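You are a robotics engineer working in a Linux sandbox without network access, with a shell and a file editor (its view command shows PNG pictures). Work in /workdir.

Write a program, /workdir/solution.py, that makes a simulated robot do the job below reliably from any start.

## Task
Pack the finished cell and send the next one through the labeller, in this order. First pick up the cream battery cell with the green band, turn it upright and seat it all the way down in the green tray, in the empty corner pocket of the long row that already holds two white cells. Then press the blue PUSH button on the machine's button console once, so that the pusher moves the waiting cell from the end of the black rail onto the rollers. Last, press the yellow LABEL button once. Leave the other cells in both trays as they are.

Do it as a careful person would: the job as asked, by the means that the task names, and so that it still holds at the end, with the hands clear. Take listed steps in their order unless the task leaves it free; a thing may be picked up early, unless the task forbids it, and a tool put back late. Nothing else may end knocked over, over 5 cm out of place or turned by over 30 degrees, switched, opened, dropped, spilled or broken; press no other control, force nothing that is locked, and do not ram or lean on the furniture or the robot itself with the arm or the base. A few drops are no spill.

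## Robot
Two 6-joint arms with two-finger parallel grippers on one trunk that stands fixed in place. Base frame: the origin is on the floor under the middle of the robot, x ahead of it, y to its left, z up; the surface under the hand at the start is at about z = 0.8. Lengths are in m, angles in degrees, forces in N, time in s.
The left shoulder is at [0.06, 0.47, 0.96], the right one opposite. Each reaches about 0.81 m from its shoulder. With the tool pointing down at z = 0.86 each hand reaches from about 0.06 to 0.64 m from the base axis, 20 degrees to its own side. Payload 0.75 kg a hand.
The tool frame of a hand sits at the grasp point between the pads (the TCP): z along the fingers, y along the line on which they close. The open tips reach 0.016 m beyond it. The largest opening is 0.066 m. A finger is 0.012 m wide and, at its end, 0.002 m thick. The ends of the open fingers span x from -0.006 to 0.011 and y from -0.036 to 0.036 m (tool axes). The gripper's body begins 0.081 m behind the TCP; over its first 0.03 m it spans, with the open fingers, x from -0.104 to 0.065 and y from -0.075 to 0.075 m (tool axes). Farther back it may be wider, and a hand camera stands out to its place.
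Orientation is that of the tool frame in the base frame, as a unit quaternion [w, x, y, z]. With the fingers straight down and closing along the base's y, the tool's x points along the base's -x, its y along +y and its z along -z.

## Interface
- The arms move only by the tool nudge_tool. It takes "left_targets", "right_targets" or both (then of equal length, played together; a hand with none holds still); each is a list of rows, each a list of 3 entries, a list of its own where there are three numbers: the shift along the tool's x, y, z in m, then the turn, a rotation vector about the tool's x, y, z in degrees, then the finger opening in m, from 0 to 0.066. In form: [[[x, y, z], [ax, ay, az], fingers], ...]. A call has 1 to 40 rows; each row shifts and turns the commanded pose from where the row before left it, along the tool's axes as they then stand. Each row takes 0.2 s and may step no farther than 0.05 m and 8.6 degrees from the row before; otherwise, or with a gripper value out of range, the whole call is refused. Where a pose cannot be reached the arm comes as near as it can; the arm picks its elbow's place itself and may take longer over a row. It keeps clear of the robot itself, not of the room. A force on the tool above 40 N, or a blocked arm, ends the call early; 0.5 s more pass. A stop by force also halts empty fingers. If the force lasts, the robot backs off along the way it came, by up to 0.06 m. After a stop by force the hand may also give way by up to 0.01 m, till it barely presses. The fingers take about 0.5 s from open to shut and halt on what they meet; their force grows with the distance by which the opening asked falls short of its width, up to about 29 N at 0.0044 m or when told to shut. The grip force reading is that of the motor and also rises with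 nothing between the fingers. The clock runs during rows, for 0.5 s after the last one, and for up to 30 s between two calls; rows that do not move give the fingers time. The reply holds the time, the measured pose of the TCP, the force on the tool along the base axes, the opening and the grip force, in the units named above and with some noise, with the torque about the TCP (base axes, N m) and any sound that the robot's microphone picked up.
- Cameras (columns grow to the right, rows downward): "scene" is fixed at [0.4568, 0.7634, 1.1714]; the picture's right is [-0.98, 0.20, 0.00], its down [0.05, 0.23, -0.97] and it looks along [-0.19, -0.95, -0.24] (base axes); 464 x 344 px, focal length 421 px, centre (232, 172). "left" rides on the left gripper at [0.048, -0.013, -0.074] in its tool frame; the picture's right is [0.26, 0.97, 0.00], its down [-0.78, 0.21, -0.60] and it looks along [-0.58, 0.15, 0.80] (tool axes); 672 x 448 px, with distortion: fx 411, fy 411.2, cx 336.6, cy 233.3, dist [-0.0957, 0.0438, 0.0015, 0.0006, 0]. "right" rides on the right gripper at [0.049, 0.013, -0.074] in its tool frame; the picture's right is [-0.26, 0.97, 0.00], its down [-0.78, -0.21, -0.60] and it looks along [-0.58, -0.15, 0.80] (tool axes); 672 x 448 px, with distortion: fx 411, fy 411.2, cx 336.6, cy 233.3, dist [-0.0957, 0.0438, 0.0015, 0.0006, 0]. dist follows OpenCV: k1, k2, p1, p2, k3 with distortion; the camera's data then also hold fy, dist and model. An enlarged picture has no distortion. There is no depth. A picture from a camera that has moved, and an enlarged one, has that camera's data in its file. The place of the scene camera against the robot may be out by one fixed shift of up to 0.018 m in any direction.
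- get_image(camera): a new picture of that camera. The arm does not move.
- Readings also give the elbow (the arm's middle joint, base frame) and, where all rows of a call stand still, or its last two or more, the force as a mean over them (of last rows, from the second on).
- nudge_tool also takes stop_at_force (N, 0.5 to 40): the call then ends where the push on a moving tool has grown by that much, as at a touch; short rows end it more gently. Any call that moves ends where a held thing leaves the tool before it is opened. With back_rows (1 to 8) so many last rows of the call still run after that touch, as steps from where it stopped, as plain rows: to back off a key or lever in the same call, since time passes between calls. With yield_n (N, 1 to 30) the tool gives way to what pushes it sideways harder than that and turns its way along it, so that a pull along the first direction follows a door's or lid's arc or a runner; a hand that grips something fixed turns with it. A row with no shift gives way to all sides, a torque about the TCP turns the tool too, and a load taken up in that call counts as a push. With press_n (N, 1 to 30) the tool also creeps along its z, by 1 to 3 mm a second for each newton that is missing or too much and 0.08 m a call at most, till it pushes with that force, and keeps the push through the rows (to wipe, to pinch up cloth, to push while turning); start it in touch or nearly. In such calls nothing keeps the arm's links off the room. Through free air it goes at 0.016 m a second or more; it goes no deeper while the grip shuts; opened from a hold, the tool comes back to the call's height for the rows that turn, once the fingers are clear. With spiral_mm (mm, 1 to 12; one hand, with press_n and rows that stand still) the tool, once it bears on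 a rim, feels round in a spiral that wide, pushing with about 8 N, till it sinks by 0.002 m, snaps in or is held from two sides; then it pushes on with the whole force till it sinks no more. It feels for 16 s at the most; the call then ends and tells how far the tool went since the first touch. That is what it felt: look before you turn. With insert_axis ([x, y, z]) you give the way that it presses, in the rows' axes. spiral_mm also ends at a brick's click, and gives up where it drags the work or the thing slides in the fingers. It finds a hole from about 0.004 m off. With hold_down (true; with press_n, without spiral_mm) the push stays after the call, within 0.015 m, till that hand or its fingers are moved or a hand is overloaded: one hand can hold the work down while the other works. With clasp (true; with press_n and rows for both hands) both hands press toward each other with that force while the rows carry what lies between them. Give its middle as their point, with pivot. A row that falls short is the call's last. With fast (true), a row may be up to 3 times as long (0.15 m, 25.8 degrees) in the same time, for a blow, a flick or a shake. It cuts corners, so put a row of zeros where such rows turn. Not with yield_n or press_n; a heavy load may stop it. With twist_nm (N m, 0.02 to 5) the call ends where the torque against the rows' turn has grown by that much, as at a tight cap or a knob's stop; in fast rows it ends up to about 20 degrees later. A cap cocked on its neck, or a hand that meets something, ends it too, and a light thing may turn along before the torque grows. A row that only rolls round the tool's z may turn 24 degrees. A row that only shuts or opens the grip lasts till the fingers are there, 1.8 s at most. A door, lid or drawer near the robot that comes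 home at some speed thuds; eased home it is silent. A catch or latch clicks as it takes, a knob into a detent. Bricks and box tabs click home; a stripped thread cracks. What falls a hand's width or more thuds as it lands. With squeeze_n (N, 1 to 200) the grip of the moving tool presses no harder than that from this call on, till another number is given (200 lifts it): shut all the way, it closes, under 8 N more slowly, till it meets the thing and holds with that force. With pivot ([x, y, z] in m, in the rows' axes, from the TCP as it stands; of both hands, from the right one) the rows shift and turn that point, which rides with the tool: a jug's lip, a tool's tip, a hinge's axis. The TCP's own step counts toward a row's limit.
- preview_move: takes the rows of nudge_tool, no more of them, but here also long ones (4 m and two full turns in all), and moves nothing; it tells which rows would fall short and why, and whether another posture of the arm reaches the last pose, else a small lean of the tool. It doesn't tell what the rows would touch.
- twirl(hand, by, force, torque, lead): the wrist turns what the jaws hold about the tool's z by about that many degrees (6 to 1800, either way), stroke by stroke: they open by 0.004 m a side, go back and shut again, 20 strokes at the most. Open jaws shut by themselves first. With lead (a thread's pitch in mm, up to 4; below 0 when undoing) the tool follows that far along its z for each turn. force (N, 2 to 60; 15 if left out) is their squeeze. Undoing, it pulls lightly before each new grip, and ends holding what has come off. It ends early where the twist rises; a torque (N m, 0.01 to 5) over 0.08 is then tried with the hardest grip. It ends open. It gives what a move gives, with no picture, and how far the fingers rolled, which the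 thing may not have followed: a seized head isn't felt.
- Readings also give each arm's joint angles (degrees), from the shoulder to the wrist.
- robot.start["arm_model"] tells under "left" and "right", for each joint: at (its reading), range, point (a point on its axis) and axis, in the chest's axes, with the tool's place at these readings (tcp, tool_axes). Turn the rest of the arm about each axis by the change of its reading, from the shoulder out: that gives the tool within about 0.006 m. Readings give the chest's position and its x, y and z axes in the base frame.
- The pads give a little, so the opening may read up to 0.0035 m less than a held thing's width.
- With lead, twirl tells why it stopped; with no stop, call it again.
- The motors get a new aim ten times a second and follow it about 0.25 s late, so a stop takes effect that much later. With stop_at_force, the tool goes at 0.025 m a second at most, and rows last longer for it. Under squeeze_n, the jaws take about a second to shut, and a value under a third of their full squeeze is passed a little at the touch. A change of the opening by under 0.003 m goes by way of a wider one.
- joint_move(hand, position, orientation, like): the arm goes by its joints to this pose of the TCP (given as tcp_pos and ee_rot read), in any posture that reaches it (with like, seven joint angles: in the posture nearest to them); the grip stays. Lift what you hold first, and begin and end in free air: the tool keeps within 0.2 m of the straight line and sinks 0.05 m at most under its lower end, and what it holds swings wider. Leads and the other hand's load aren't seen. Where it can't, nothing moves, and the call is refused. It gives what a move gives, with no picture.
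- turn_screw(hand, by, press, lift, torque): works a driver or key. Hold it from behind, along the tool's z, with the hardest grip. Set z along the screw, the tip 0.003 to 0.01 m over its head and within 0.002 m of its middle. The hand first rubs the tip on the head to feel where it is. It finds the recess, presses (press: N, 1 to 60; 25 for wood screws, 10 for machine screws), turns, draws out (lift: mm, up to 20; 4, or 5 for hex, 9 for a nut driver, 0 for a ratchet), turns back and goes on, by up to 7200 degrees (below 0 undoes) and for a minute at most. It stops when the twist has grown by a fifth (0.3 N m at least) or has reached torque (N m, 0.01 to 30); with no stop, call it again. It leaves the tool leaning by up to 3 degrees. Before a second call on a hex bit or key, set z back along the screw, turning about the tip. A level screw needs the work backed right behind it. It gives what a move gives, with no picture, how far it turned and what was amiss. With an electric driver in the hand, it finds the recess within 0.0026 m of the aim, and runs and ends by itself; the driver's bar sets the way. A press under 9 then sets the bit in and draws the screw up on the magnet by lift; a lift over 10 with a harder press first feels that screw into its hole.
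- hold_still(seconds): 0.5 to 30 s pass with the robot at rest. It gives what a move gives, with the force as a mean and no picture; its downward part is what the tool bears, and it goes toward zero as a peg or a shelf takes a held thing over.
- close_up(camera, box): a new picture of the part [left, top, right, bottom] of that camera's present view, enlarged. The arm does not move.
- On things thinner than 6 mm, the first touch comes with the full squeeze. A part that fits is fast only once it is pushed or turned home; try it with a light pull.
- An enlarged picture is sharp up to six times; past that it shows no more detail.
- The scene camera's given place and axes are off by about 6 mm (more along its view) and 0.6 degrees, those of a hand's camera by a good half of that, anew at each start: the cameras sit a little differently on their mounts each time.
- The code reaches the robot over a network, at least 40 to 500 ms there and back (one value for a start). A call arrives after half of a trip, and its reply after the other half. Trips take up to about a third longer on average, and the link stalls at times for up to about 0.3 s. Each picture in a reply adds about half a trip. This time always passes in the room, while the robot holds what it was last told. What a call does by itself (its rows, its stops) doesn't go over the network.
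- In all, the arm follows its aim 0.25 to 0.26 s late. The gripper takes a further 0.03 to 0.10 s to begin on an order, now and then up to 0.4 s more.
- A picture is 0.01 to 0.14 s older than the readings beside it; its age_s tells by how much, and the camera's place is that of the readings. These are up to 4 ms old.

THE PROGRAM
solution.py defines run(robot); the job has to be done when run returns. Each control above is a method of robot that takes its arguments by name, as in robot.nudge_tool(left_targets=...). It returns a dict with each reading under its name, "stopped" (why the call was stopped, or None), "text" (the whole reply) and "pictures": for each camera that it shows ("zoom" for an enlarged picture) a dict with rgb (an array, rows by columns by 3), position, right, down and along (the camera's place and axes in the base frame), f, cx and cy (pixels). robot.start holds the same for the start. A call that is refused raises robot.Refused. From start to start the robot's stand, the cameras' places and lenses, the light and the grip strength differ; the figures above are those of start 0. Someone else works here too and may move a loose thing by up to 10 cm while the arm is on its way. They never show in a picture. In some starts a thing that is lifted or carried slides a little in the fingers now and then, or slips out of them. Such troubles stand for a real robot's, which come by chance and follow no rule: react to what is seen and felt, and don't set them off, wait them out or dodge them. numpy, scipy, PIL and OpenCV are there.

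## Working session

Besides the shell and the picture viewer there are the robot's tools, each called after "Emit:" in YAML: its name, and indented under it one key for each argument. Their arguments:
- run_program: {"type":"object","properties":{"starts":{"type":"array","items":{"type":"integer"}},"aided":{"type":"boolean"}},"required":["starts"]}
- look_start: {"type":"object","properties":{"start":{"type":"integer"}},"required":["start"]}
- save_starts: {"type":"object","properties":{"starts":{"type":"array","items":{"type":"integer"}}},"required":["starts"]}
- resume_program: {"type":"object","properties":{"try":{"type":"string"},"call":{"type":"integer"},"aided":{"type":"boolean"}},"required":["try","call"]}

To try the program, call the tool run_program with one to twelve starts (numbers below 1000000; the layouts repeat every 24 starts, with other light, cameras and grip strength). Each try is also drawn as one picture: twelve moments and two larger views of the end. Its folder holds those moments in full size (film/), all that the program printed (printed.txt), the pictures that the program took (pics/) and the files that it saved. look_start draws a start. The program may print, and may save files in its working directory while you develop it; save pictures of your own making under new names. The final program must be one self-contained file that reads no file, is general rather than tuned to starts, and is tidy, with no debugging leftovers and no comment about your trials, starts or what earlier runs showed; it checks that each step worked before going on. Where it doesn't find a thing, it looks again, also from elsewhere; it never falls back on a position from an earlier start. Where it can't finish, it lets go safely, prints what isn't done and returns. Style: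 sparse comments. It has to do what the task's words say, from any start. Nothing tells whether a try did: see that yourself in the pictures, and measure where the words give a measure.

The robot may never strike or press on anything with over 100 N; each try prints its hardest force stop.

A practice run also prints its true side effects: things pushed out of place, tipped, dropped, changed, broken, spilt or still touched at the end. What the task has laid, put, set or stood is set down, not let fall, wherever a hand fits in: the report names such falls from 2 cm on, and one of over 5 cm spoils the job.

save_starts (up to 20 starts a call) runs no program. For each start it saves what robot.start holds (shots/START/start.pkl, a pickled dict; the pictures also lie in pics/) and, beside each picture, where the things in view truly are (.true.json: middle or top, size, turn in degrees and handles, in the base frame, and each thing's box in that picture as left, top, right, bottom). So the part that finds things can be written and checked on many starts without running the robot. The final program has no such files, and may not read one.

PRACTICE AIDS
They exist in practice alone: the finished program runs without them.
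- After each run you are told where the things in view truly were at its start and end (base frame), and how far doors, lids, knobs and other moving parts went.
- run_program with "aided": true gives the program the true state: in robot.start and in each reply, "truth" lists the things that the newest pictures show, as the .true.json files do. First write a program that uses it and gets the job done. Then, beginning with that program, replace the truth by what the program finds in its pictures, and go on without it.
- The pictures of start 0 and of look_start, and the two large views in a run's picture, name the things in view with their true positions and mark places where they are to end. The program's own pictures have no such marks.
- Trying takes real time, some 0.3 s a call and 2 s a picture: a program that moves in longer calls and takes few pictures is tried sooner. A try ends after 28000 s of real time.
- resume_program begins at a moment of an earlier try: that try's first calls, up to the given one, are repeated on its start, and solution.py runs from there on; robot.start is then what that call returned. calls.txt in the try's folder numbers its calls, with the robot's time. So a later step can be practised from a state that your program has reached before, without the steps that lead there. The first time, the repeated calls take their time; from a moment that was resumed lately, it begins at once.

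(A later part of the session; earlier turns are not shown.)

Emit:
run_program:
  starts: [0]
  aided: true

```text
start 0: the program ran to its end; ended at 29 s after 23 calls; force stops 0; side effects: none; picture: runs/004_start0/film.png
truly, at the start (base frame, m): labelled cell middle [0.38, 0.195, 0.811], turned 0.0 degrees; green finished tray pocket two top [0.371, 0.067, 0.803], turned 180.0 degrees; blue push button middle [0.517, 0.031, 0.857], slid to -0.0 (shut 0.0, open 0.003); yellow label button middle [0.517, -0.009, 0.857], slid to -0.0 (shut 0.0, open 0.003); stock cell middle [0.371, -0.047, 0.838], turned -90.0 degrees; stock cell middle [0.371, -0.009, 0.838], turned -90.0 degrees; stock cell middle [0.409, -0.047, 0.838], turned -90.0 degrees; green finished tray middle [0.39, 0.01, 0.813], turned 180.0 degrees; red emergency stop middle [0.517, -0.142, 0.877], slid to 0.0 (shut 0.0, open 0.006); black reset button middle [0.517, -0.089, 0.857], slid to -0.0 (shut 0.0, open 0.003); green cycle button middle [0.517, -0.049, 0.857], slid to -0.0 (shut 0.0, open 0.003); white feed button middle [0.517, 0.071, 0.857], slid to -0.0 (shut 0.0, open 0.003); new cell middle [0.519, 0.153, 0.838], turned -61.0 degrees; new cell middle [0.519, 0.191, 0.838], turned -99.0 degrees; red main switch middle [0.571, -0.142, 0.862], turned to 90.0 degrees (shut 0.0, open 90.0); new cell middle [0.519, 0.229, 0.838], turned 94.0 degrees
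truly, at the end (base frame, m): labelled cell middle [0.38, 0.195, 0.811], turned 0.0 degrees; green finished tray pocket two top [0.371, 0.067, 0.803], turned 180.0 degrees; blue push button middle [0.517, 0.031, 0.857], slid to -0.0 (shut 0.0, open 0.003); yellow label button middle [0.517, -0.009, 0.857], slid to -0.0 (shut 0.0, open 0.003); green cycle button middle [0.517, -0.049, 0.857], slid to -0.0 (shut 0.0, open 0.003); white feed button middle [0.517, 0.071, 0.857], slid to -0.0 (shut 0.0, open 0.003); black reset button middle [0.517, -0.089, 0.857], slid to -0.0 (shut 0.0, open 0.003); red emergency stop middle [0.517, -0.142, 0.877], slid to 0.0 (shut 0.0, open 0.006); stock cell middle [0.409, -0.047, 0.838], turned -90.0 degrees; stock cell middle [0.371, -0.009, 0.838], turned -90.0 degrees; stock cell middle [0.371, -0.047, 0.838], turned -90.0 degrees; red main switch middle [0.571, -0.142, 0.862], turned to 90.0 degrees (shut 0.0, open 90.0); red tester probe middle [0.522, 0.48, 0.856], slid to 0.0 (shut 0.0, open 0.013); green finished tray middle [0.39, 0.01, 0.813], turned 180.0 degrees; new cell middle [0.519, 0.267, 0.838], turned -111.0 degrees; new cell middle [0.519, 0.153, 0.838], turned -61.0 degrees
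truly, parts that move: blue push button slides from 0 (shut) to 3 (open) mm: -0 at the start, -0 to -0 on the way, -0 at the end; yellow label button slides from 0 (shut) to 3 (open) mm: -0 at the start, -0 to -0 on the way, -0 at the end; red emergency stop slides from 0 (shut) to 6 (open) mm: 0 at the start, 0 to 0 on the way, 0 at the end; black reset button slides from 0 (shut) to 3 (open) mm: -0 at the start, -0 to -0 on the way, -0 at the end; green cycle button slides from 0 (shut) to 3 (open) mm: -0 at the start, -0 to -0 on the way, -0 at the end; white feed button slides from 0 (shut) to 3 (open) mm: -0 at the start, -0 to -0 on the way, -0 at the end; red main switch turns from 0 (shut) to 90 (open) degrees: 90 at the start, 90 to 90 on the way, 90 at the end; red tester probe slides from 0 (shut) to 13 (open) mm: 0 at the start, 0 to 0 on the way, 0 at the end
/workdir/runs/004_start0 ['.link', 'solution.py', 'printed.txt', 'pics']
go left [0.3  0.35 1.1 ] err [-1.  -3.  -0.8] [-0.23  0.8   0.  ] None [10.0, -6.3, 9.4] [26.8, -16.3, 0.0, 99.8, 0.6, 97.2, 26.9] 3.5 []
time_s: 3.5
left_tcp_pos: [0.299, 0.347, 1.0992]
left_ee_rot: [-0.007, 0.0, 1.0, -0.002]
left_force: [10.0, -6.3, 9.4]
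left_wrist_torque: [0.28, 0.33, 0.06]
left_grip_width: 0.0659
left_grip_force: 0.1
left_joint angles: [26.8, -16.3, 0.0, 99.8, 0.6, 97.2, 26.9]
left_elbow: [0.0359, 0.4819, 1.265]
right_tcp_pos: [0.2711, -0.1024, 1.0862]
right_ee_rot: [-0.004, -0.002, 1.0, -0.004]
right_force: [-1.5, -0.4, -0.3]
right_wrist_torque: [0.12, -0.03, -0.03]
right_grip_width: 0.0659
right_grip_force: 0.1
right_joint angles: [60.1, 13.9, 0.0, 66.7, 0.2, 100.1, 59.9]
right_elbow: [0.1251, -0.357, 1.237]
left joints allow a turn about the tool's z of: [200.0, -140.0]
chest position: [-0.0002, -0.0, 0.9599]
chest axes: [[1.0, 0.0, 0.0], [0.0, 1.0, 0.0], [0.0, 0.0, 1.0]]
go right [0.36 0.   1.02] err [-11.9 -10.4  12.1] [ 0.41 -0.08 -5.23] None [-5.7, -7.9, -1.1] [57.9, 50.5, 0.0, 14.5, 0.1, 114.7, 18.1] 6.5 []
taken
go right [0.38 0.1  0.93] err [ -3.1 -15.6  17.3] [ 0.36 -0.46 -5.42] None [1.9, 2.8, 6.0] [56.8, 47.4, 0.0, 40.9, 11.9, 69.1, -30.0] 10.1 []
go right [0.38 0.15 0.87] err [  3.3 -13.7  10.9] [-0.14 -0.4  -5.39] None [-11.8, -19.4, -0.3] [58.3, 64.6, 0.0, 21.7, 13.6, 66.9, -28.9] 12.8 []
go right [0.38 0.1  1.  ] err [ -1.4 -12.8 -15.9] [-1.65  0.72 -5.18] None [9.7, 14.9, -1.8] [56.0, 47.3, 0.0, 35.1, 14.3, 73.2, -29.8] 15.9 []
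go right [ 0.45 -0.03  0.98] err [-14.6 -16.1  -9.6] [-0.87  0.97 -4.95] None [17.0, 19.5, 0.3] [49.3, 34.6, 0.0, 57.1, -2.3, 74.8, 9.5] 18.1 []
go right [ 0.45 -0.03  1.15] err [-15.9 -23.4  10. ] [ 0.3   0.44 -4.97] None [-7.5, -11.4, -7.2] [57.2, 38.4, 0.0, 18.0, -26.8, 99.4, 42.0] 20.8 []
go right [0.35 0.   1.05] err [ 76.3 -51.  104.1] [  1.63 -32.54   3.95] None [-5.2, -9.5, -5.8] [57.7, 40.0, 0.0, 15.2, -25.9, 102.4, 42.8] 22.5 []
go right [0.36 0.06 0.98] err [  66.8 -106.2  169.5] [-36.16 -43.    80.51] None [-1.3, -0.7, 1.8] [57.3, 42.4, 0.0, 11.1, -24.1, 103.7, 48.8] 23.8 []
go right [0.371 0.067 0.95 ] err [ 99.7 -75.1 204.8] [-43.42 -17.5  100.25] None [7.7, 8.5, 13.1] [46.0, 48.2, 0.0, 1.8, 7.2, 91.0, 109.4] 27.4 []
```

```bash
cd /workdir; ls runs/004_start0 runs/004_start0/pics runs/004_start0/film; cat runs/004_start0/calls.txt | cut -c1-250; cat > mont.py <<'E'
import sys,cv2,numpy as np,os
out=sys.argv[1]; cols=int(sys.argv[2]); w=int(sys.argv[3]); fs=sys.argv[4:]
h=int(w*2/3)
ims=[]
for f in fs:
    im=cv2.imread(f); s=min(w/im.shape[1],h/im.shape[0])
    im=cv2.resize(im,None,fx=s,fy=s,interpolation=cv2.INTER_AREA if s<1 else cv2.INTER_CUBIC)
    c=np.zeros((h,w,3),np.uint8); c[:im.shape[0],:im.shape[1]]=im[:h,:w]
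    p=f.split('/'); cv2.putText(c,(p[1][:14]+' ' if len(p)>2 else '')+p[-1][:-4],(4,14),0,0.45,(0,0,255),1)
    ims.append(c)
while len(ims)%cols: ims.append(np.zeros((h,w,3),np.uint8))
cv2.imwrite(out,np.vstack([np.hstack(ims[i:i+cols]) for i in range(0,len(ims),cols)]))
E
python3 mont.py pics/m1.png 3 640 $(ls runs/004_start0/pics/*.png | grep -v 000_ | head -12)
```

```text
runs/004_start0:
calls.txt
film
film.png
pics
printed.txt
solution.py

runs/004_start0/film:
00_0s.png
01_6s.png
02_6s.png
03_7s.png
04_11s.png
05_11s.png
06_18s.png
07_18s.png
08_24s.png
09_28s.png
10_28s.png
11_29s.png

runs/004_start0/pics:
000_left.json
000_left.png
000_right.json
000_right.png
000_scene.json
000_scene.png
001_zoom.json
001_zoom.png
002_zoom.json
002_zoom.png
004_zoom.json
004_zoom.png
007_right.json
007_right.png
008_scene.json
008_scene.png
010_right.json
010_right.png
011_scene.json
011_scene.png
013_right.json
013_right.png
014_zoom.json
014_zoom.png
018_right.json
018_right.png
020_right.json
020_right.png
025_right.json
025_right.png
026_scene.json
026_scene.png
1 0.2 s close_up
2 0.8 s close_up
3 3.5 s nudge_tool
4 3.9 s close_up
5 6.5 s nudge_tool
6 6.8 s get_image
7 7.4 s get_image
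8 10.1 s nudge_tool
9 10.5 s get_image
10 11.1 s get_image
11 12.8 s nudge_tool
12 13.2 s get_image
13 13.8 s close_up
14 15.9 s nudge_tool
15 18.1 s nudge_tool
16 18.5 s get_image
17 20.8 s nudge_tool
18 21.2 s get_image
19 22.5 s nudge_tool
20 23.8 s nudge_tool
21 27.4 s nudge_tool
22 27.8 s get_image
23 28.4 s get_image
```

View /workdir/pics/m1.png

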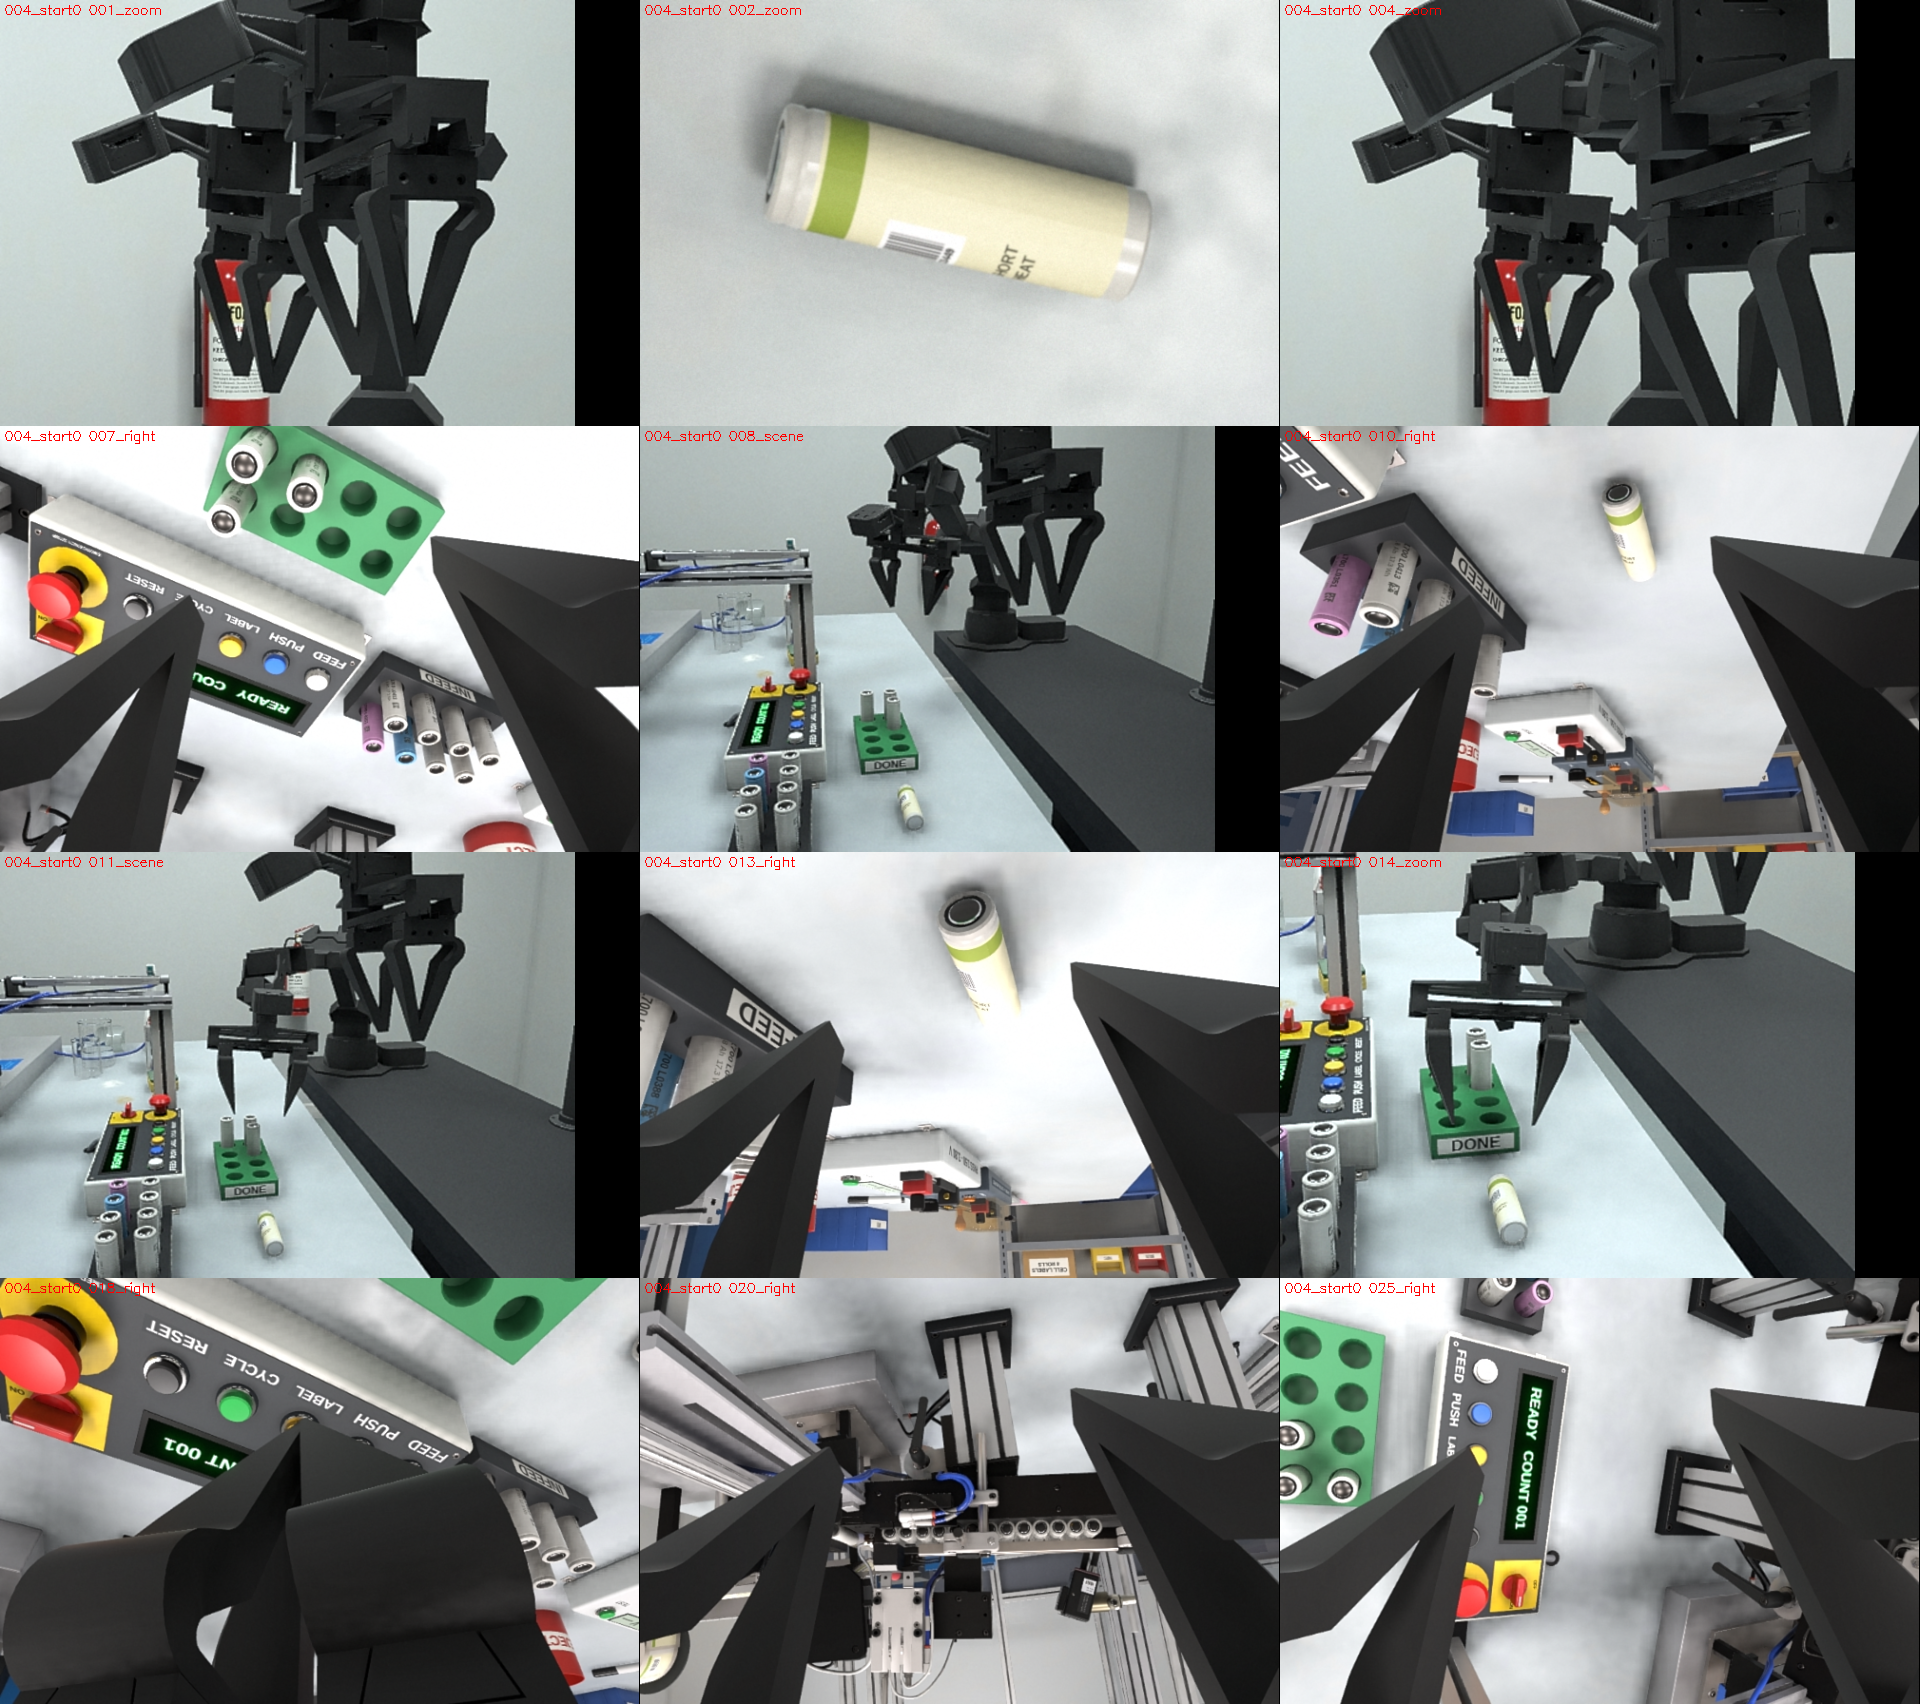

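```bash
mkdir -p /workdir/dev; cd /workdir/dev; cat > kin0.py <<'E'
import numpy as np
from scipy.spatial.transform import Rotation as Rot
def rz(a):
    c,s=np.cos(np.radians(a)),np.sin(np.radians(a)); return np.array([[c,-s,0],[s,c,0],[0,0,1.]])
def ry(a):
    c,s=np.cos(np.radians(a)),np.sin(np.radians(a)); return np.array([[c,0,s],[0,1,0],[-s,0,c]])
def rx(a):
    c,s=np.cos(np.radians(a)),np.sin(np.radians(a)); return np.array([[1,0,0],[0,c,-s],[0,s,c]])
SG={'left':-1,'right':1}
SH={'left':np.array([.06,.47,.96]),'right':np.array([.06,-.47,.96])}
U=np.array([.06,0,.3]); FL=.3; TL=.1998
def fk(h,q,full=False):
    s=SG[h]; A=rz(s*q[0]); B=A@ry(q[1]); C=B@ry(q[2]); D=C@rz(s*q[3]); E=D@ry(q[4]); R=E@rz(s*q[5])
    e=SH[h]+B@U; w=e+C[:,2]*FL; p=w+R[:,2]*TL
    if full:
        ax=[s*A[:,2],A[:,1],A[:,1],s*C[:,2],D[:,1],s*R[:,2]]; pt=[SH[h],SH[h],e,w,w,w]
        J=np.array([np.r_[np.cross(a,p-o),a] for a,o in zip(ax,pt)]).T
        return p,R,J
    return p,R
def ik(h,p,R,flip=False):
    s=SG[h]; w=p-R[:,2]*TL-SH[h]; d=np.linalg.norm(w); L=np.linalg.norm(U)
    if d>L+FL: return None
    az=np.degrees(np.arctan2(w[1],w[0])); el=np.degrees(np.arctan2(np.hypot(w[0],w[1]),w[2]))
    a=np.degrees(np.arccos((L*L+d*d-FL*FL)/(2*L*d))); b=np.degrees(np.arccos((FL*FL+d*d-L*L)/(2*FL*d)))
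    q2=el-a-np.degrees(np.arctan2(U[0],U[2])); q3=el+b-q2
    M=(rz(az)@ry(q2+q3)).T@R
    k=-1 if flip else 1
    q5=k*np.degrees(np.arccos(np.clip(M[2,2],-1,1))); q4=np.degrees(np.arctan2(k*M[1,2],k*M[0,2])); q6=np.degrees(np.arctan2(k*M[2,1],-k*M[2,0]))
    return np.array([s*az,q2,q3,s*q4,q5,s*q6])
def tool(az,tilt):
    return rz(az)@ry(180-tilt)
def pose(r,h):
    w,x,y,z=r[h+'_ee_rot']
    return np.array(r[h+'_tcp_pos'],float),Rot.from_quat([x,y,z,w]).as_matrix()
E
python3 - <<'E'
import sys; sys.path.insert(0,'/workdir/dev')
from kin0 import *
import pickle
np.set_printoptions(precision=1,suppress=True,linewidth=160)
for s in range(3):
    st=pickle.load(open(f'/workdir/shots/{s}/start.pkl','rb'))
    for h in SG:
        print(ik(h,*pose(st,h)),st[h+'_joint angles'])
for dy in (0,-.05,-.1):
    print('dy',dy)
    for h in SG:
        for al in (30,37,45):
            q=ik(h,np.array([.38,.18+dy,.819]),tool(90,al)); print(h,'pick',al,q)
        for az in (90,120,150,180,210,240,270):
            q=ik(h,np.array([.371,.067+dy,.86]),tool(az,-53)); print(h,'  place hand from az',az,q)
# camera mount in tool frame across starts
for h in SG:
    L=[]
    for s in range(24):
        st=pickle.load(open(f'/workdir/shots/{s}/start.pkl','rb')); p,R=pose(st,h); c=st['pictures'][h]
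        Rc=np.c_[c['right'],c['down'],c['along']]
        L.append(np.r_[1000*R.T@(c['position']-p),Rot.from_matrix(R.T@Rc).as_rotvec(degrees=True),c['f'],c['cx'],c['cy'],c['dist'][0]*100])
    L=np.array(L); print(h,L.mean(0),L.std(0),sep='\n')
E
```

```text
[ 59.6   8.6  68.8  -0.1 103.3  59.5] [59.6, 8.7, 0.0, 68.7, 0.0, 103.3, 59.5]
[ 60.   13.8  66.7   0.2 100.   60. ] [60.1, 13.9, 0.0, 66.7, 0.2, 100.0, 59.9]
[59.7  9.  73.4 -0.  98.1 59.7] [59.7, 9.1, 0.0, 73.3, 0.0, 98.1, 59.7]
[50.1  6.9 76.2 -0.  97.5 50. ] [50.1, 7.0, 0.0, 76.1, 0.1, 97.5, 50.0]
[ 60.1  15.8  58.5   0.  106.4  60.3] [60.2, 15.9, 0.0, 58.3, 0.0, 106.5, 60.2]
[39.2  2.  82.4 -0.  96.1 39.1] [39.2, 2.1, 0.0, 82.3, -0.1, 96.1, 39.1]
dy 0
left pick 30 [ 50.6  41.9  78.3 -18.6  84.2 146.6]
left pick 37 [ 52.   46.2  72.9 -21.7  91.5 147.5]
left pick 45 [ 53.4  51.4  66.5 -25.3  99.9 147.7]
left   place hand from az 90 [ 38.1  27.1 109.8  85.4  39.1  58.4]
left   place hand from az 120 [ 48.9  21.7 120.3 148.   16.9  24.1]
left   place hand from az 150 [  61.9   23.5  116.7 -108.    26.3  -49.5]
left   place hand from az 180 [ 69.4  31.9 100.6 -71.3  52.1 -60.9]
left   place hand from az 210 [ 70.3  44.7  75.6 -53.   79.7 -59.8]
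left   place hand from az 240 [ 66.9  63.2  38.6 -42.9 110.2 -56.6]
left   place hand from az 270 None
right pick 30 None
right pick 37 None
right pick 45 [ 57.8  71.4  26.   31.1  46.8 -46.4]
right   place hand from az 90 None
right   place hand from az 120 None
right   place hand from az 150 None
right   place hand from az 180 [ 74.3  54.   57.1 -57.8  65.3 -81.5]
right   place hand from az 210 [ 69.3  40.6  83.6 -73.5  31.8 -83.1]
right   place hand from az 240 [ 59.9  36.2  92.1 176.5   1.4   3.4]
right   place hand from az 270 [50.5 40.6 83.6 73.3 32.  83.1]
dy -0.05
left pick 30 [ 54.   49.7  63.2 -17.1  92.1 147.1]
left pick 37 [ 55.2  54.8  55.8 -20.4 100.5 147.1]
left pick 45 [ 56.4  61.4  46.3 -24.7 110.3 145.8]
left   place hand from az 90 [ 43.3  31.5 101.4  83.4  35.8  65.6]
left   place hand from az 120 [ 53.7  26.6 110.9 153.9  11.5  21.9]
left   place hand from az 150 [ 65.2  29.3 105.7 -94.5  27.5 -62. ]
left   place hand from az 180 [ 71.5  38.8  87.1 -65.9  56.1 -67.8]
left   place hand from az 210 [ 72.   54.5  56.  -51.5  86.9 -66.6]
left   place hand from az 240 None
left   place hand from az 270 None
right pick 30 [ 57.4  64.6  33.5  18.7  57.4 -39.3]
right pick 37 [ 56.3  59.2  46.9  28.   45.4 -48.5]
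right pick 45 [ 55.1  56.3  56.6  43.5  36.  -63.7]
right   place hand from az 90 None
right   place hand from az 120 None
right   place hand from az 150 [ 73.   64.9  35.1 -51.3  94.1 -74.1]
right   place hand from az 180 [ 72.7  44.2  76.5 -62.5  59.3 -72.8]
right   place hand from az 210 [ 67.   33.5  97.4 -85.7  28.8 -70.6]
right   place hand from az 240 [ 56.5  30.2 103.8 158.    7.6  19.7]
right   place hand from az 270 [46.5 34.9 94.8 80.4 33.9 71.8]
dy -0.1
left pick 30 [ 56.8  61.   40.8 -16.3 103.5 146.6]
left pick 37 [ 57.9  70.9  23.4 -21.  116.6 143.7]
left pick 45 None
left   place hand from az 90 [47.8 36.6 91.4 78.5 33.2 75.1]
left   place hand from az 120 [ 57.6  32.1 100.3 160.4   5.6  18.1]
left   place hand from az 150 [ 67.8  35.7  93.2 -81.7  29.6 -74.6]
left   place hand from az 180 [ 73.2  47.   71.  -61.   61.  -75.4]
left   place hand from az 210 None
left   place hand from az 240 None
left   place hand from az 270 None
right pick 30 [ 54.6  51.5  59.5  23.6  46.3 -48.4]
right pick 37 [ 53.3  49.2  66.9  35.4  38.3 -59.9]
right pick 45 [ 51.9  47.9  73.4  54.2  32.5 -78.5]
right   place hand from az 90 None
right   place hand from az 120 None
right   place hand from az 150 [ 71.5  51.   63.  -51.9  84.3 -64.1]
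right   place hand from az 180 [ 70.9  36.5  91.7 -67.6  54.7 -65.5]
right   place hand from az 210 [ 64.2  27.4 109.4 -98.7  27.  -58. ]
right   place hand from az 240 [ 52.3  25.  114.  152.   13.2  22.7]
right   place hand from az 270 [ 41.7  30.  104.3  84.3  36.8  63.1]
left
[ 48.4 -13.1 -73.7 -31.2 -24.   72.4 411.  336.6 233.3  -9.6]
[0.6 0.5 0.8 0.1 0.1 0.1 0.  0.  0.  0. ]
right
[ 48.5  13.1 -74.5 -25.7 -33.4 100.8 411.  336.6 233.3  -9.6]
[0.8 0.6 0.2 0.1 0.1 0.1 0.  0.  0.  0. ]
```

```bash
cd /workdir; cat > dev/base0.py <<'E'
import pickle
class Arm:
    def __init__(s,robot,h,log):
        s.robot,s.h,s.log=robot,h,log; s.r=robot.start
        s.cmd=ik(h,*pose(s.r,h)); s.g=0.066
    def rows(s,q1,step=1.0):
        q0=s.cmd; n=1
        while True:
            P=[fk(s.h,q0+(q1-q0)*i/n) for i in range(n+1)]
            rows=[[list(a[1].T@(b[0]-a[0])),list(Rot.from_matrix(a[1].T@b[1]).as_rotvec(degrees=True)),s.g] for a,b in zip(P,P[1:])]
            if max(np.linalg.norm(r[0]) for r in rows)<0.03*step and max(np.linalg.norm(r[1]) for r in rows)<7*step: return rows
            n+=1
    def goq(s,q,tag='',step=1.0,**kw):
        rows=s.rows(q,step)
        s.r=s.robot.nudge_tool(**{s.h+'_targets':rows},**kw); s.cmd=np.array(q,float); s.note(tag)
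        if 'short' in s.r['text'] or s.r['stopped']: print(s.r['text'])
    def go(s,p,R,tag='',**kw): s.goq(ik(s.h,np.array(p,float),R),tag,**kw)
    def note(s,tag):
        r=s.r; q=ik(s.h,*pose(r,s.h)); 
        s.log.append(dict(kind='move',h=s.h,tag=tag,cmd=s.cmd.copy(),r={k:v for k,v in r.items() if k!='pictures'}))
        if q is not None:
            J=fk(s.h,q,True)[2]
            print(tag,s.h,'t',r['time_s'],'dq',np.round(s.cmd-q,2),'dp',np.round(1000*(fk(s.h,s.cmd)[0]-pose(r,s.h)[0]),1),'tau',np.round(J.T@np.r_[r[s.h+'_force'],r[s.h+'_wrist_torque']],2),'g',r[s.h+'_grip_width'],r[s.h+'_grip_force'])
    def hold(s,t):
        s.r=s.robot.hold_still(seconds=t); s.note('hold')
    def pic(s,tag,cam=None):
        cam=cam or s.h
        r=s.robot.get_image(camera=cam)
        s.log.append(dict(kind='pic',h=s.h,cam=cam,tag=tag,pic=r['pictures'][cam],truth=r.get('truth'),r={k:v for k,v in s.r.items() if k!='pictures'},cmd=s.cmd.copy()))
        return r
def find(r,name):
    t=r.get('truth')
    if isinstance(t,dict): t=t['things']
    return next((x for x in t or [] if x['name']==name),None)
E
cat > dev/exp1.py <<'E'
def run(robot):
    np.set_printoptions(suppress=True,linewidth=200)
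    log=[]
    try:
        main(robot,log)
    finally:
        pickle.dump(log,open('log.pkl','wb'))
def main(robot,log):
    L=Arm(robot,'left',log); Rr=Arm(robot,'right',log)
    print(str(robot.start['truth'])[:300])
    pk=np.array(find(robot.start,'green finished tray pocket two')['top'])
    Rr.goq(np.array([25,0,80,0,100,25.]),'park')
    L.note('start')
    L.hold(1)
    R=tool(90,-55)
    p=pk+[0,0,0.15]
    L.go(p+[0,0.05,0.05],tool(90,-20),'via'); L.pic('via')
    L.go(p,R,'pre'); L.hold(1); L.hold(3); r=L.pic('pre'); print(list(r.keys())); print(find(r,'labelled cell'))
    for ax in range(3):
        for d in [2,4,8,16,12,8,0,-8,-16,-8,0]:
            v=np.zeros(3); v[ax]=d/1000
            L.go(p+v,R,f'ax{ax} {d}')
            if d in (16,-16,0): L.pic(f'ax{ax} {d}')
    print(find(L.pic('x'),'labelled cell'))
E
cat dev/kin0.py dev/base0.py dev/exp1.py > solution.py
```

```text
(no output)
```

Emit:
run_program:
  starts: [1]
  aided: true

```text
start 1: the program ran to its end; ended at 54 s after 54 calls; force stops 0; side effects: none; picture: runs/005_start1/film.png
truly, at the start (base frame, m): labelled cell middle [0.38, 0.145, 0.811], turned 0.0 degrees; green finished tray pocket two top [0.371, 0.017, 0.803], turned -180.0 degrees; blue push button middle [0.517, -0.019, 0.857], slid to -0.0 (shut 0.0, open 0.003); yellow label button middle [0.517, -0.059, 0.857], slid to -0.0 (shut 0.0, open 0.003); stock cell middle [0.371, -0.097, 0.838], turned -90.0 degrees; stock cell middle [0.409, -0.097, 0.838], turned -90.0 degrees; stock cell middle [0.371, -0.059, 0.838], turned -90.0 degrees; red emergency stop middle [0.517, -0.192, 0.877], slid to 0.0 (shut 0.0, open 0.006); green finished tray middle [0.39, -0.04, 0.813], turned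 -180.0 degrees; black reset button middle [0.517, -0.139, 0.857], slid to -0.0 (shut 0.0, open 0.003); green cycle button middle [0.517, -0.099, 0.857], slid to -0.0 (shut 0.0, open 0.003); red main switch middle [0.571, -0.192, 0.862], turned to 90.0 degrees (shut 0.0, open 90.0); white feed button middle [0.517, 0.021, 0.857], slid to -0.0 (shut 0.0, open 0.003); new cell middle [0.519, 0.103, 0.838], turned -61.0 degrees; new cell middle [0.519, 0.141, 0.838], turned -99.0 degrees; new cell middle [0.519, 0.179, 0.838], turned 94.0 degrees
truly, at the end (base frame, m): labelled cell middle [0.38, 0.145, 0.811], turned 0.0 degrees; green finished tray pocket two top [0.371, 0.017, 0.803], turned -180.0 degrees; blue push button middle [0.517, -0.019, 0.857], slid to -0.0 (shut 0.0, open 0.003); yellow label button middle [0.517, -0.059, 0.857], slid to -0.0 (shut 0.0, open 0.003); stock cell middle [0.371, -0.059, 0.838], turned -90.0 degrees; green finished tray middle [0.39, -0.04, 0.813], turned -180.0 degrees; stock cell middle [0.371, -0.097, 0.838], turned -90.0 degrees; stock cell middle [0.409, -0.097, 0.838], turned -90.0 degrees; white feed button middle [0.517, 0.021, 0.857], slid to -0.0 (shut 0.0, open 0.003); new cell middle [0.519, 0.103, 0.838], turned -61.0 degrees; green cycle button middle [0.517, -0.099, 0.857], slid to -0.0 (shut 0.0, open 0.003); new cell middle [0.519, 0.141, 0.838], turned -99.0 degrees; purple returned cell middle [0.557, 0.103, 0.838], turned -20.0 degrees; black reset button middle [0.517, -0.139, 0.857], slid to -0.0 (shut 0.0, open 0.003); new cell middle [0.519, 0.179, 0.838], turned 94.0 degrees; blue returned cell middle [0.557, 0.141, 0.838], turned -70.0 degrees
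truly, parts that move: blue push button slides from 0 (shut) to 3 (open) mm: -0 at the start, -0 to -0 on the way, -0 at the end; yellow label button slides from 0 (shut) to 3 (open) mm: -0 at the start, -0 to -0 on the way, -0 at the end; red emergency stop slides from 0 (shut) to 6 (open) mm: 0 at the start, 0 to 0 on the way, 0 at the end; black reset button slides from 0 (shut) to 3 (open) mm: -0 at the start, -0 to -0 on the way, -0 at the end; green cycle button slides from 0 (shut) to 3 (open) mm: -0 at the start, -0 to -0 on the way, -0 at the end; red main switch turns from 0 (shut) to 90 (open) degrees: 90 at the start, 90 to 90 on the way, 90 at the end; white feed button slides from 0 (shut) to 3 (open) mm: -0 at the start, -0 to -0 on the way, -0 at the end
 0.32 -0.33  0.  ] dp [ 0.5 -1.3  9.5] tau [-0.64  2.68  0.8  -0.35 -0.6  -0.05] g 0.066 0.0
ax1 8 left t 34.7 dq [ 0.22 -0.55 -0.57 -0.18 -0.51  0.54] dp [ 2.1 -2.7  8.2] tau [ 0.48  2.19  3.89 -0.95  1.27  0.05] g 0.066 0.1
ax1 0 left t 35.6 dq [ 0.12  0.26 -0.46 -0.14 -0.54  0.39] dp [ 2.4 -1.8  0.1] tau [ 1.94  0.64  4.27 -0.88  2.32  0.07] g 0.066 0.0
ax1 -8 left t 37.0 dq [ 0.09  0.64 -0.5  -0.1  -0.32  0.22] dp [ 2.  -1.8 -3.1] tau [ 1.82  0.02  4.32 -0.88  2.5   0.07] g 0.066 0.0
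ax1 -16 left t 38.0 dq [ 0.03  0.64 -0.41  0.1  -0.45  0.09] dp [ 2.6 -1.5 -3.3] tau [ 1.79 -0.12  4.26 -0.86  2.55  0.04] g 0.066 0.0
ax1 -8 left t 39.4 dq [-0.22 -0.35  0.67  0.16  0.01 -0.01] dp [-0.4  3.1 -0.8] tau [-0.52 -1.19 -2.78  0.56 -1.18 -0.08] g 0.066 0.0
ax1 0 left t 40.4 dq [-0.16 -1.18  0.71  0.23 -0.12 -0.14] dp [-0.5  2.7  6.9] tau [-1.43  0.85 -3.22  0.6  -2.22 -0.06] g 0.066 0.1
ax2 2 left t 41.7 dq [-0.13 -1.36  0.61  0.23 -0.21  0.05] dp [-0.1  2.2  9.2] tau [-1.36  1.92 -1.99  0.48 -2.02  0.05] g 0.066 0.2
ax2 4 left t 42.8 dq [-0.15 -1.54  0.41  0.04 -0.12  0.19] dp [ 0.4  1.9 11.8] tau [-1.56  2.42 -1.77  0.41 -2.16  0.08] g 0.066 0.1
ax2 8 left t 43.7 dq [-0.15 -1.77  0.01 -0.01 -0.04  0.24] dp [ 1.4  0.7 16.4] tau [-0.45  4.25  1.04 -0.24 -1.27  0.09] g 0.066 0.2
ax2 16 left t 44.7 dq [-0.08 -1.86 -0.35 -0.19 -0.16  0.46] dp [ 2.3 -0.4 19.2] tau [ 0.51  4.58  3.43 -0.84 -0.13  0.07] g 0.066 0.1
ax2 12 left t 46.1 dq [-0.11 -1.41  0.08  0.36 -0.38 -0.17] dp [ 2.   0.4 13.2] tau [-0.75  2.04 -0.48 -0.04 -1.02 -0.04] g 0.066 0.1
ax2 8 left t 47.2 dq [-0.06 -1.    0.24  0.08 -0.46  0.02] dp [1.3 1.  7.8] tau [-0.37  1.63 -1.01  0.06 -0.79 -0.12] g 0.066 0.0
ax2 0 left t 48.2 dq [-0.09 -0.26  0.54  0.13 -0.47 -0.37] dp [ 0.6  2.1 -1. ] tau [-0.67 -1.53 -3.45  0.81 -0.84 -0.05] g 0.066 0.1
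ax2 -8 left t 49.6 dq [-0.12  0.54  0.64  0.37 -0.41 -0.63] dp [ 0.2  2.4 -8.7] tau [-0.41 -3.38 -3.36  0.83 -0.13 -0.04] g 0.066 0.1
ax2 -16 left t 50.6 dq [-0.05  0.57  0.48  0.12 -0.55 -0.29] dp [ 0.5  2.  -8.5] tau [ 0.25 -3.13 -2.82  0.73  0.24 -0.05] g 0.066 0.1
ax2 -8 left t 52.0 dq [-0.11 -0.3  -0.09 -0.29  0.06  0.03] dp [1.  0.6 2.9] tau [ 0.83  0.53  1.86 -0.37  0.51  0.06] g 0.066 0.0
ax2 0 left t 53.0 dq [-0.11 -1.06 -0.54 -0.33  0.06  0.16] dp [ 2.6 -0.9 12.8] tau [ 0.74  3.05  3.01 -0.67  0.2   0.07] g 0.066 0.0
{'name': 'labelled cell', 'centre': [0.38, 0.145, 0.811], 'size': [0.021, 0.021, 0.07], 'yaw': 0.0, 'tilt': 90, 'foot_top_z': [0.796, 0.825]}
```

```bash
cd /workdir; head -32 runs/005_start1/printed.txt | cut -c1-330; python3 mont.py pics/m1.png 2 672 $(ls runs/005_start1/pics/*.png | grep -v 000_ | sed -n '1p;2p;9p;10p')
```

```text
[{'name': 'labelled cell', 'centre': [0.38, 0.145, 0.811], 'size': [0.021, 0.021, 0.07], 'yaw': 0.0, 'tilt': 90, 'foot_top_z': [0.796, 0.825]}, {'name': 'green finished tray pocket two', 'top': [0.371, 0.017, 0.803], 'size': [0.024, 0.024], 'yaw': -180.0}, {'name': 'blue push button', 'centre': [0.5
park right t 1.9 dq [ 0.17 -1.28  0.42 -0.44 -0.08  0.09] dp [-3.6 -2.2  5.8] tau [ 0.15 -0.39 -4.64  0.09 -3.43  0.03] g 0.066 0.1
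start left t 0.0 dq [0. 0. 0. 0. 0. 0.] dp [ 0.  0. -0.] tau [ 0.24 -0.    0.42  0.08  0.34  0.02] g 0.066 0.1
hold left t 3.7 dq [-0.01  0.01 -0.04 -0.    0.02 -0.01] dp [0.1 0.  0.1] tau [-0.08  0.41  0.07  0.01 -0.26 -0.01] g 0.066 0.1
via left t 7.2 dq [-0.15  0.6   0.5   0.15 -0.49  0.12] dp [ 1.   0.4 -7.8] tau [ 0.07 -3.89 -3.37  0.32 -0.73 -0.05] g 0.066 0.0
pre left t 10.0 dq [-0.15  0.57  0.65  0.53 -0.63 -0.18] dp [ 1.3  2.3 -8.8] tau [ 0.   -2.76 -2.71  0.65 -0.03 -0.06] g 0.066 0.0
hold left t 11.8 dq [-0.15  0.52  0.55  0.34 -0.43 -0.24] dp [ 0.9  2.2 -8. ] tau [-0.02 -2.82 -2.37  0.57  0.14 -0.07] g 0.066 0.0
hold left t 15.6 dq [-0.08  0.45  0.39  0.21 -0.47  0.01] dp [ 1.   1.5 -6.5] tau [ 0.57 -1.87 -1.09  0.25  0.45 -0.07] g 0.066 0.0
['stopped', 'text', 'taken', 'truth', 'pictures']
{'name': 'labelled cell', 'centre': [0.38, 0.145, 0.811], 'size': [0.021, 0.021, 0.07], 'yaw': 0.0, 'tilt': 90, 'foot_top_z': [0.796, 0.825]}
ax0 2 left t 16.9 dq [-0.13  0.56  0.04  0.09 -0.29 -0.04] dp [ 1.9  0.8 -5.4] tau [ 1.05 -1.62  1.   -0.15  1.13  0.01] g 0.066 0.0
ax0 4 left t 17.9 dq [-0.2   0.72 -0.39  0.11 -0.12  0.07] dp [ 3.3 -0.2 -4. ] tau [ 3.08 -0.3   3.99 -0.74  2.32  0.04] g 0.066 0.0
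ax0 8 left t 18.9 dq [-0.17  0.6  -0.4  -0.03 -0.1   0.27] dp [ 3.  -0.2 -3.1] tau [ 2.48 -0.63  4.04 -0.79  2.29  0.04] g 0.066 0.0
ax0 16 left t 19.9 dq [-0.14  0.69 -0.48  0.11 -0.19  0.14] dp [ 3.4 -0.7 -3.3] tau [ 2.87  0.37  4.7  -0.95  2.42  0.05] g 0.066 0.1
ax0 12 left t 21.2 dq [ 0.21  0.05  0.5   0.35 -0.64 -0.15] dp [-1.   0.  -3.2] tau [-1.19 -1.87 -2.68  0.55 -0.63 -0.08] g 0.066 0.0
ax0 8 left t 22.2 dq [ 0.24 -0.43  0.71  0.41 -0.61 -0.24] dp [-2.   0.4  0.1] tau [-1.43 -1.16 -3.21  0.66 -1.1  -0.07] g 0.066 0.2
ax0 0 left t 23.2 dq [ 0.2  -1.37  0.61  0.28 -0.54 -0.01] dp [-1.5  0.4  9.3] tau [-2.32  1.42 -3.34  0.58 -2.21 -0.07] g 0.066 0.0
ax0 -8 left t 24.6 dq [ 0.11 -1.92  0.78  0.44 -0.51 -0.26] dp [-1.3  1.2 13.5] tau [-2.58  1.88 -3.74  0.66 -2.54 -0.06] g 0.066 0.1
ax0 -16 left t 25.6 dq [ 0.17 -1.68  0.51  0.22 -0.46 -0.09] dp [-1.1  0.4 12.4] tau [-2.    1.85 -3.57  0.63 -2.26 -0.11] g 0.066 0.1
ax0 -8 left t 27.0 dq [-0.2  -0.67 -0.49 -0.01 -0.08  0.21] dp [ 3.6 -0.6  9.3] tau [ 1.52  3.04  4.25 -0.96  0.87  0.05] g 0.066 0.1
ax0 0 left t 27.9 dq [-0.13  0.24 -0.64 -0.21 -0.1   0.5 ] dp [ 3.5 -1.   1.5] tau [ 2.07  0.49  4.01 -0.81  1.75  0.05] g 0.066 0.0
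ax1 2 left t 29.3 dq [-0.22  0.05 -0.24  0.14 -0.1   0.06] dp [2.9 0.3 1.3] tau [ 1.42  0.79  3.75 -0.8   1.39  0.08] g 0.066 0.0
ax1 4 left t 30.3 dq [-0.3  -0.21  0.16  0.12 -0.12 -0.17] dp [2.3 2.  1.1] tau [ 0.76  0.59  1.36 -0.28  0.32  0.04] g 0.066 0.1
ax1 8 left t 31.3 dq [-0.24 -0.58  0.67  0.36  0.   -0.29] dp [-0.3  2.9  1.7] tau [-0.62 -0.43 -3.2   0.71 -1.59 -0.07] g 0.066 0.2
ax1 16 left t 32.3 dq [-0.19 -1.46  0.66  0.18 -0.05 -0.05] dp [-0.4  2.7  9.5] tau [-2.07  0.81 -3.99  0.8  -2.67 -0.07] g 0.066 0.0
ax1 12 left t 33.7 dq [ 0.14 -0.96 -0.04  0.32 -0.33  0.  ] dp [ 0.5 -1.3  9.5] tau [-0.64  2.68  0.8  -0.35 -0.6  -0.05] g 0.066 0.0
ax1 8 left t 34.7 dq [ 0.22 -0.55 -0.57 -0.18 -0.51  0.54] dp [ 2.1 -2.7  8.2] tau [ 0.48  2.19  3.89 -0.95  1.27  0.05] g 0.066 0.1
ax1 0 left t 35.6 dq [ 0.12  0.26 -0.46 -0.14 -0.54  0.39] dp [ 2.4 -1.8  0.1] tau [ 1.94  0.64  4.27 -0.88  2.32  0.07] g 0.066 0.0
ax1 -8 left t 37.0 dq [ 0.09  0.64 -0.5  -0.1  -0.32  0.22] dp [ 2.  -1.8 -3.1] tau [ 1.82  0.02  4.32 -0.88  2.5   0.07] g 0.066 0.0
ax1 -16 left t 38.0 dq [ 0.03  0.64 -0.41  0.1  -0.45  0.09] dp [ 2.6 -1.5 -3.3] tau [ 1.79 -0.12  4.26 -0.86  2.55  0.04] g 0.066 0.0
ax1 -8 left t 39.4 dq [-0.22 -0.35  0.67  0.16  0.01 -0.01] dp [-0.4  3.1 -0.8] tau [-0.52 -1.19 -2.78  0.56 -1.18 -0.08] g 0.066 0.0
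ax1 0 left t 40.4 dq [-0.16 -1.18  0.71  0.23 -0.12 -0.14] dp [-0.5  2.7  6.9] tau [-1.43  0.85 -3.22  0.6  -2.22 -0.06] g 0.066 0.1
```

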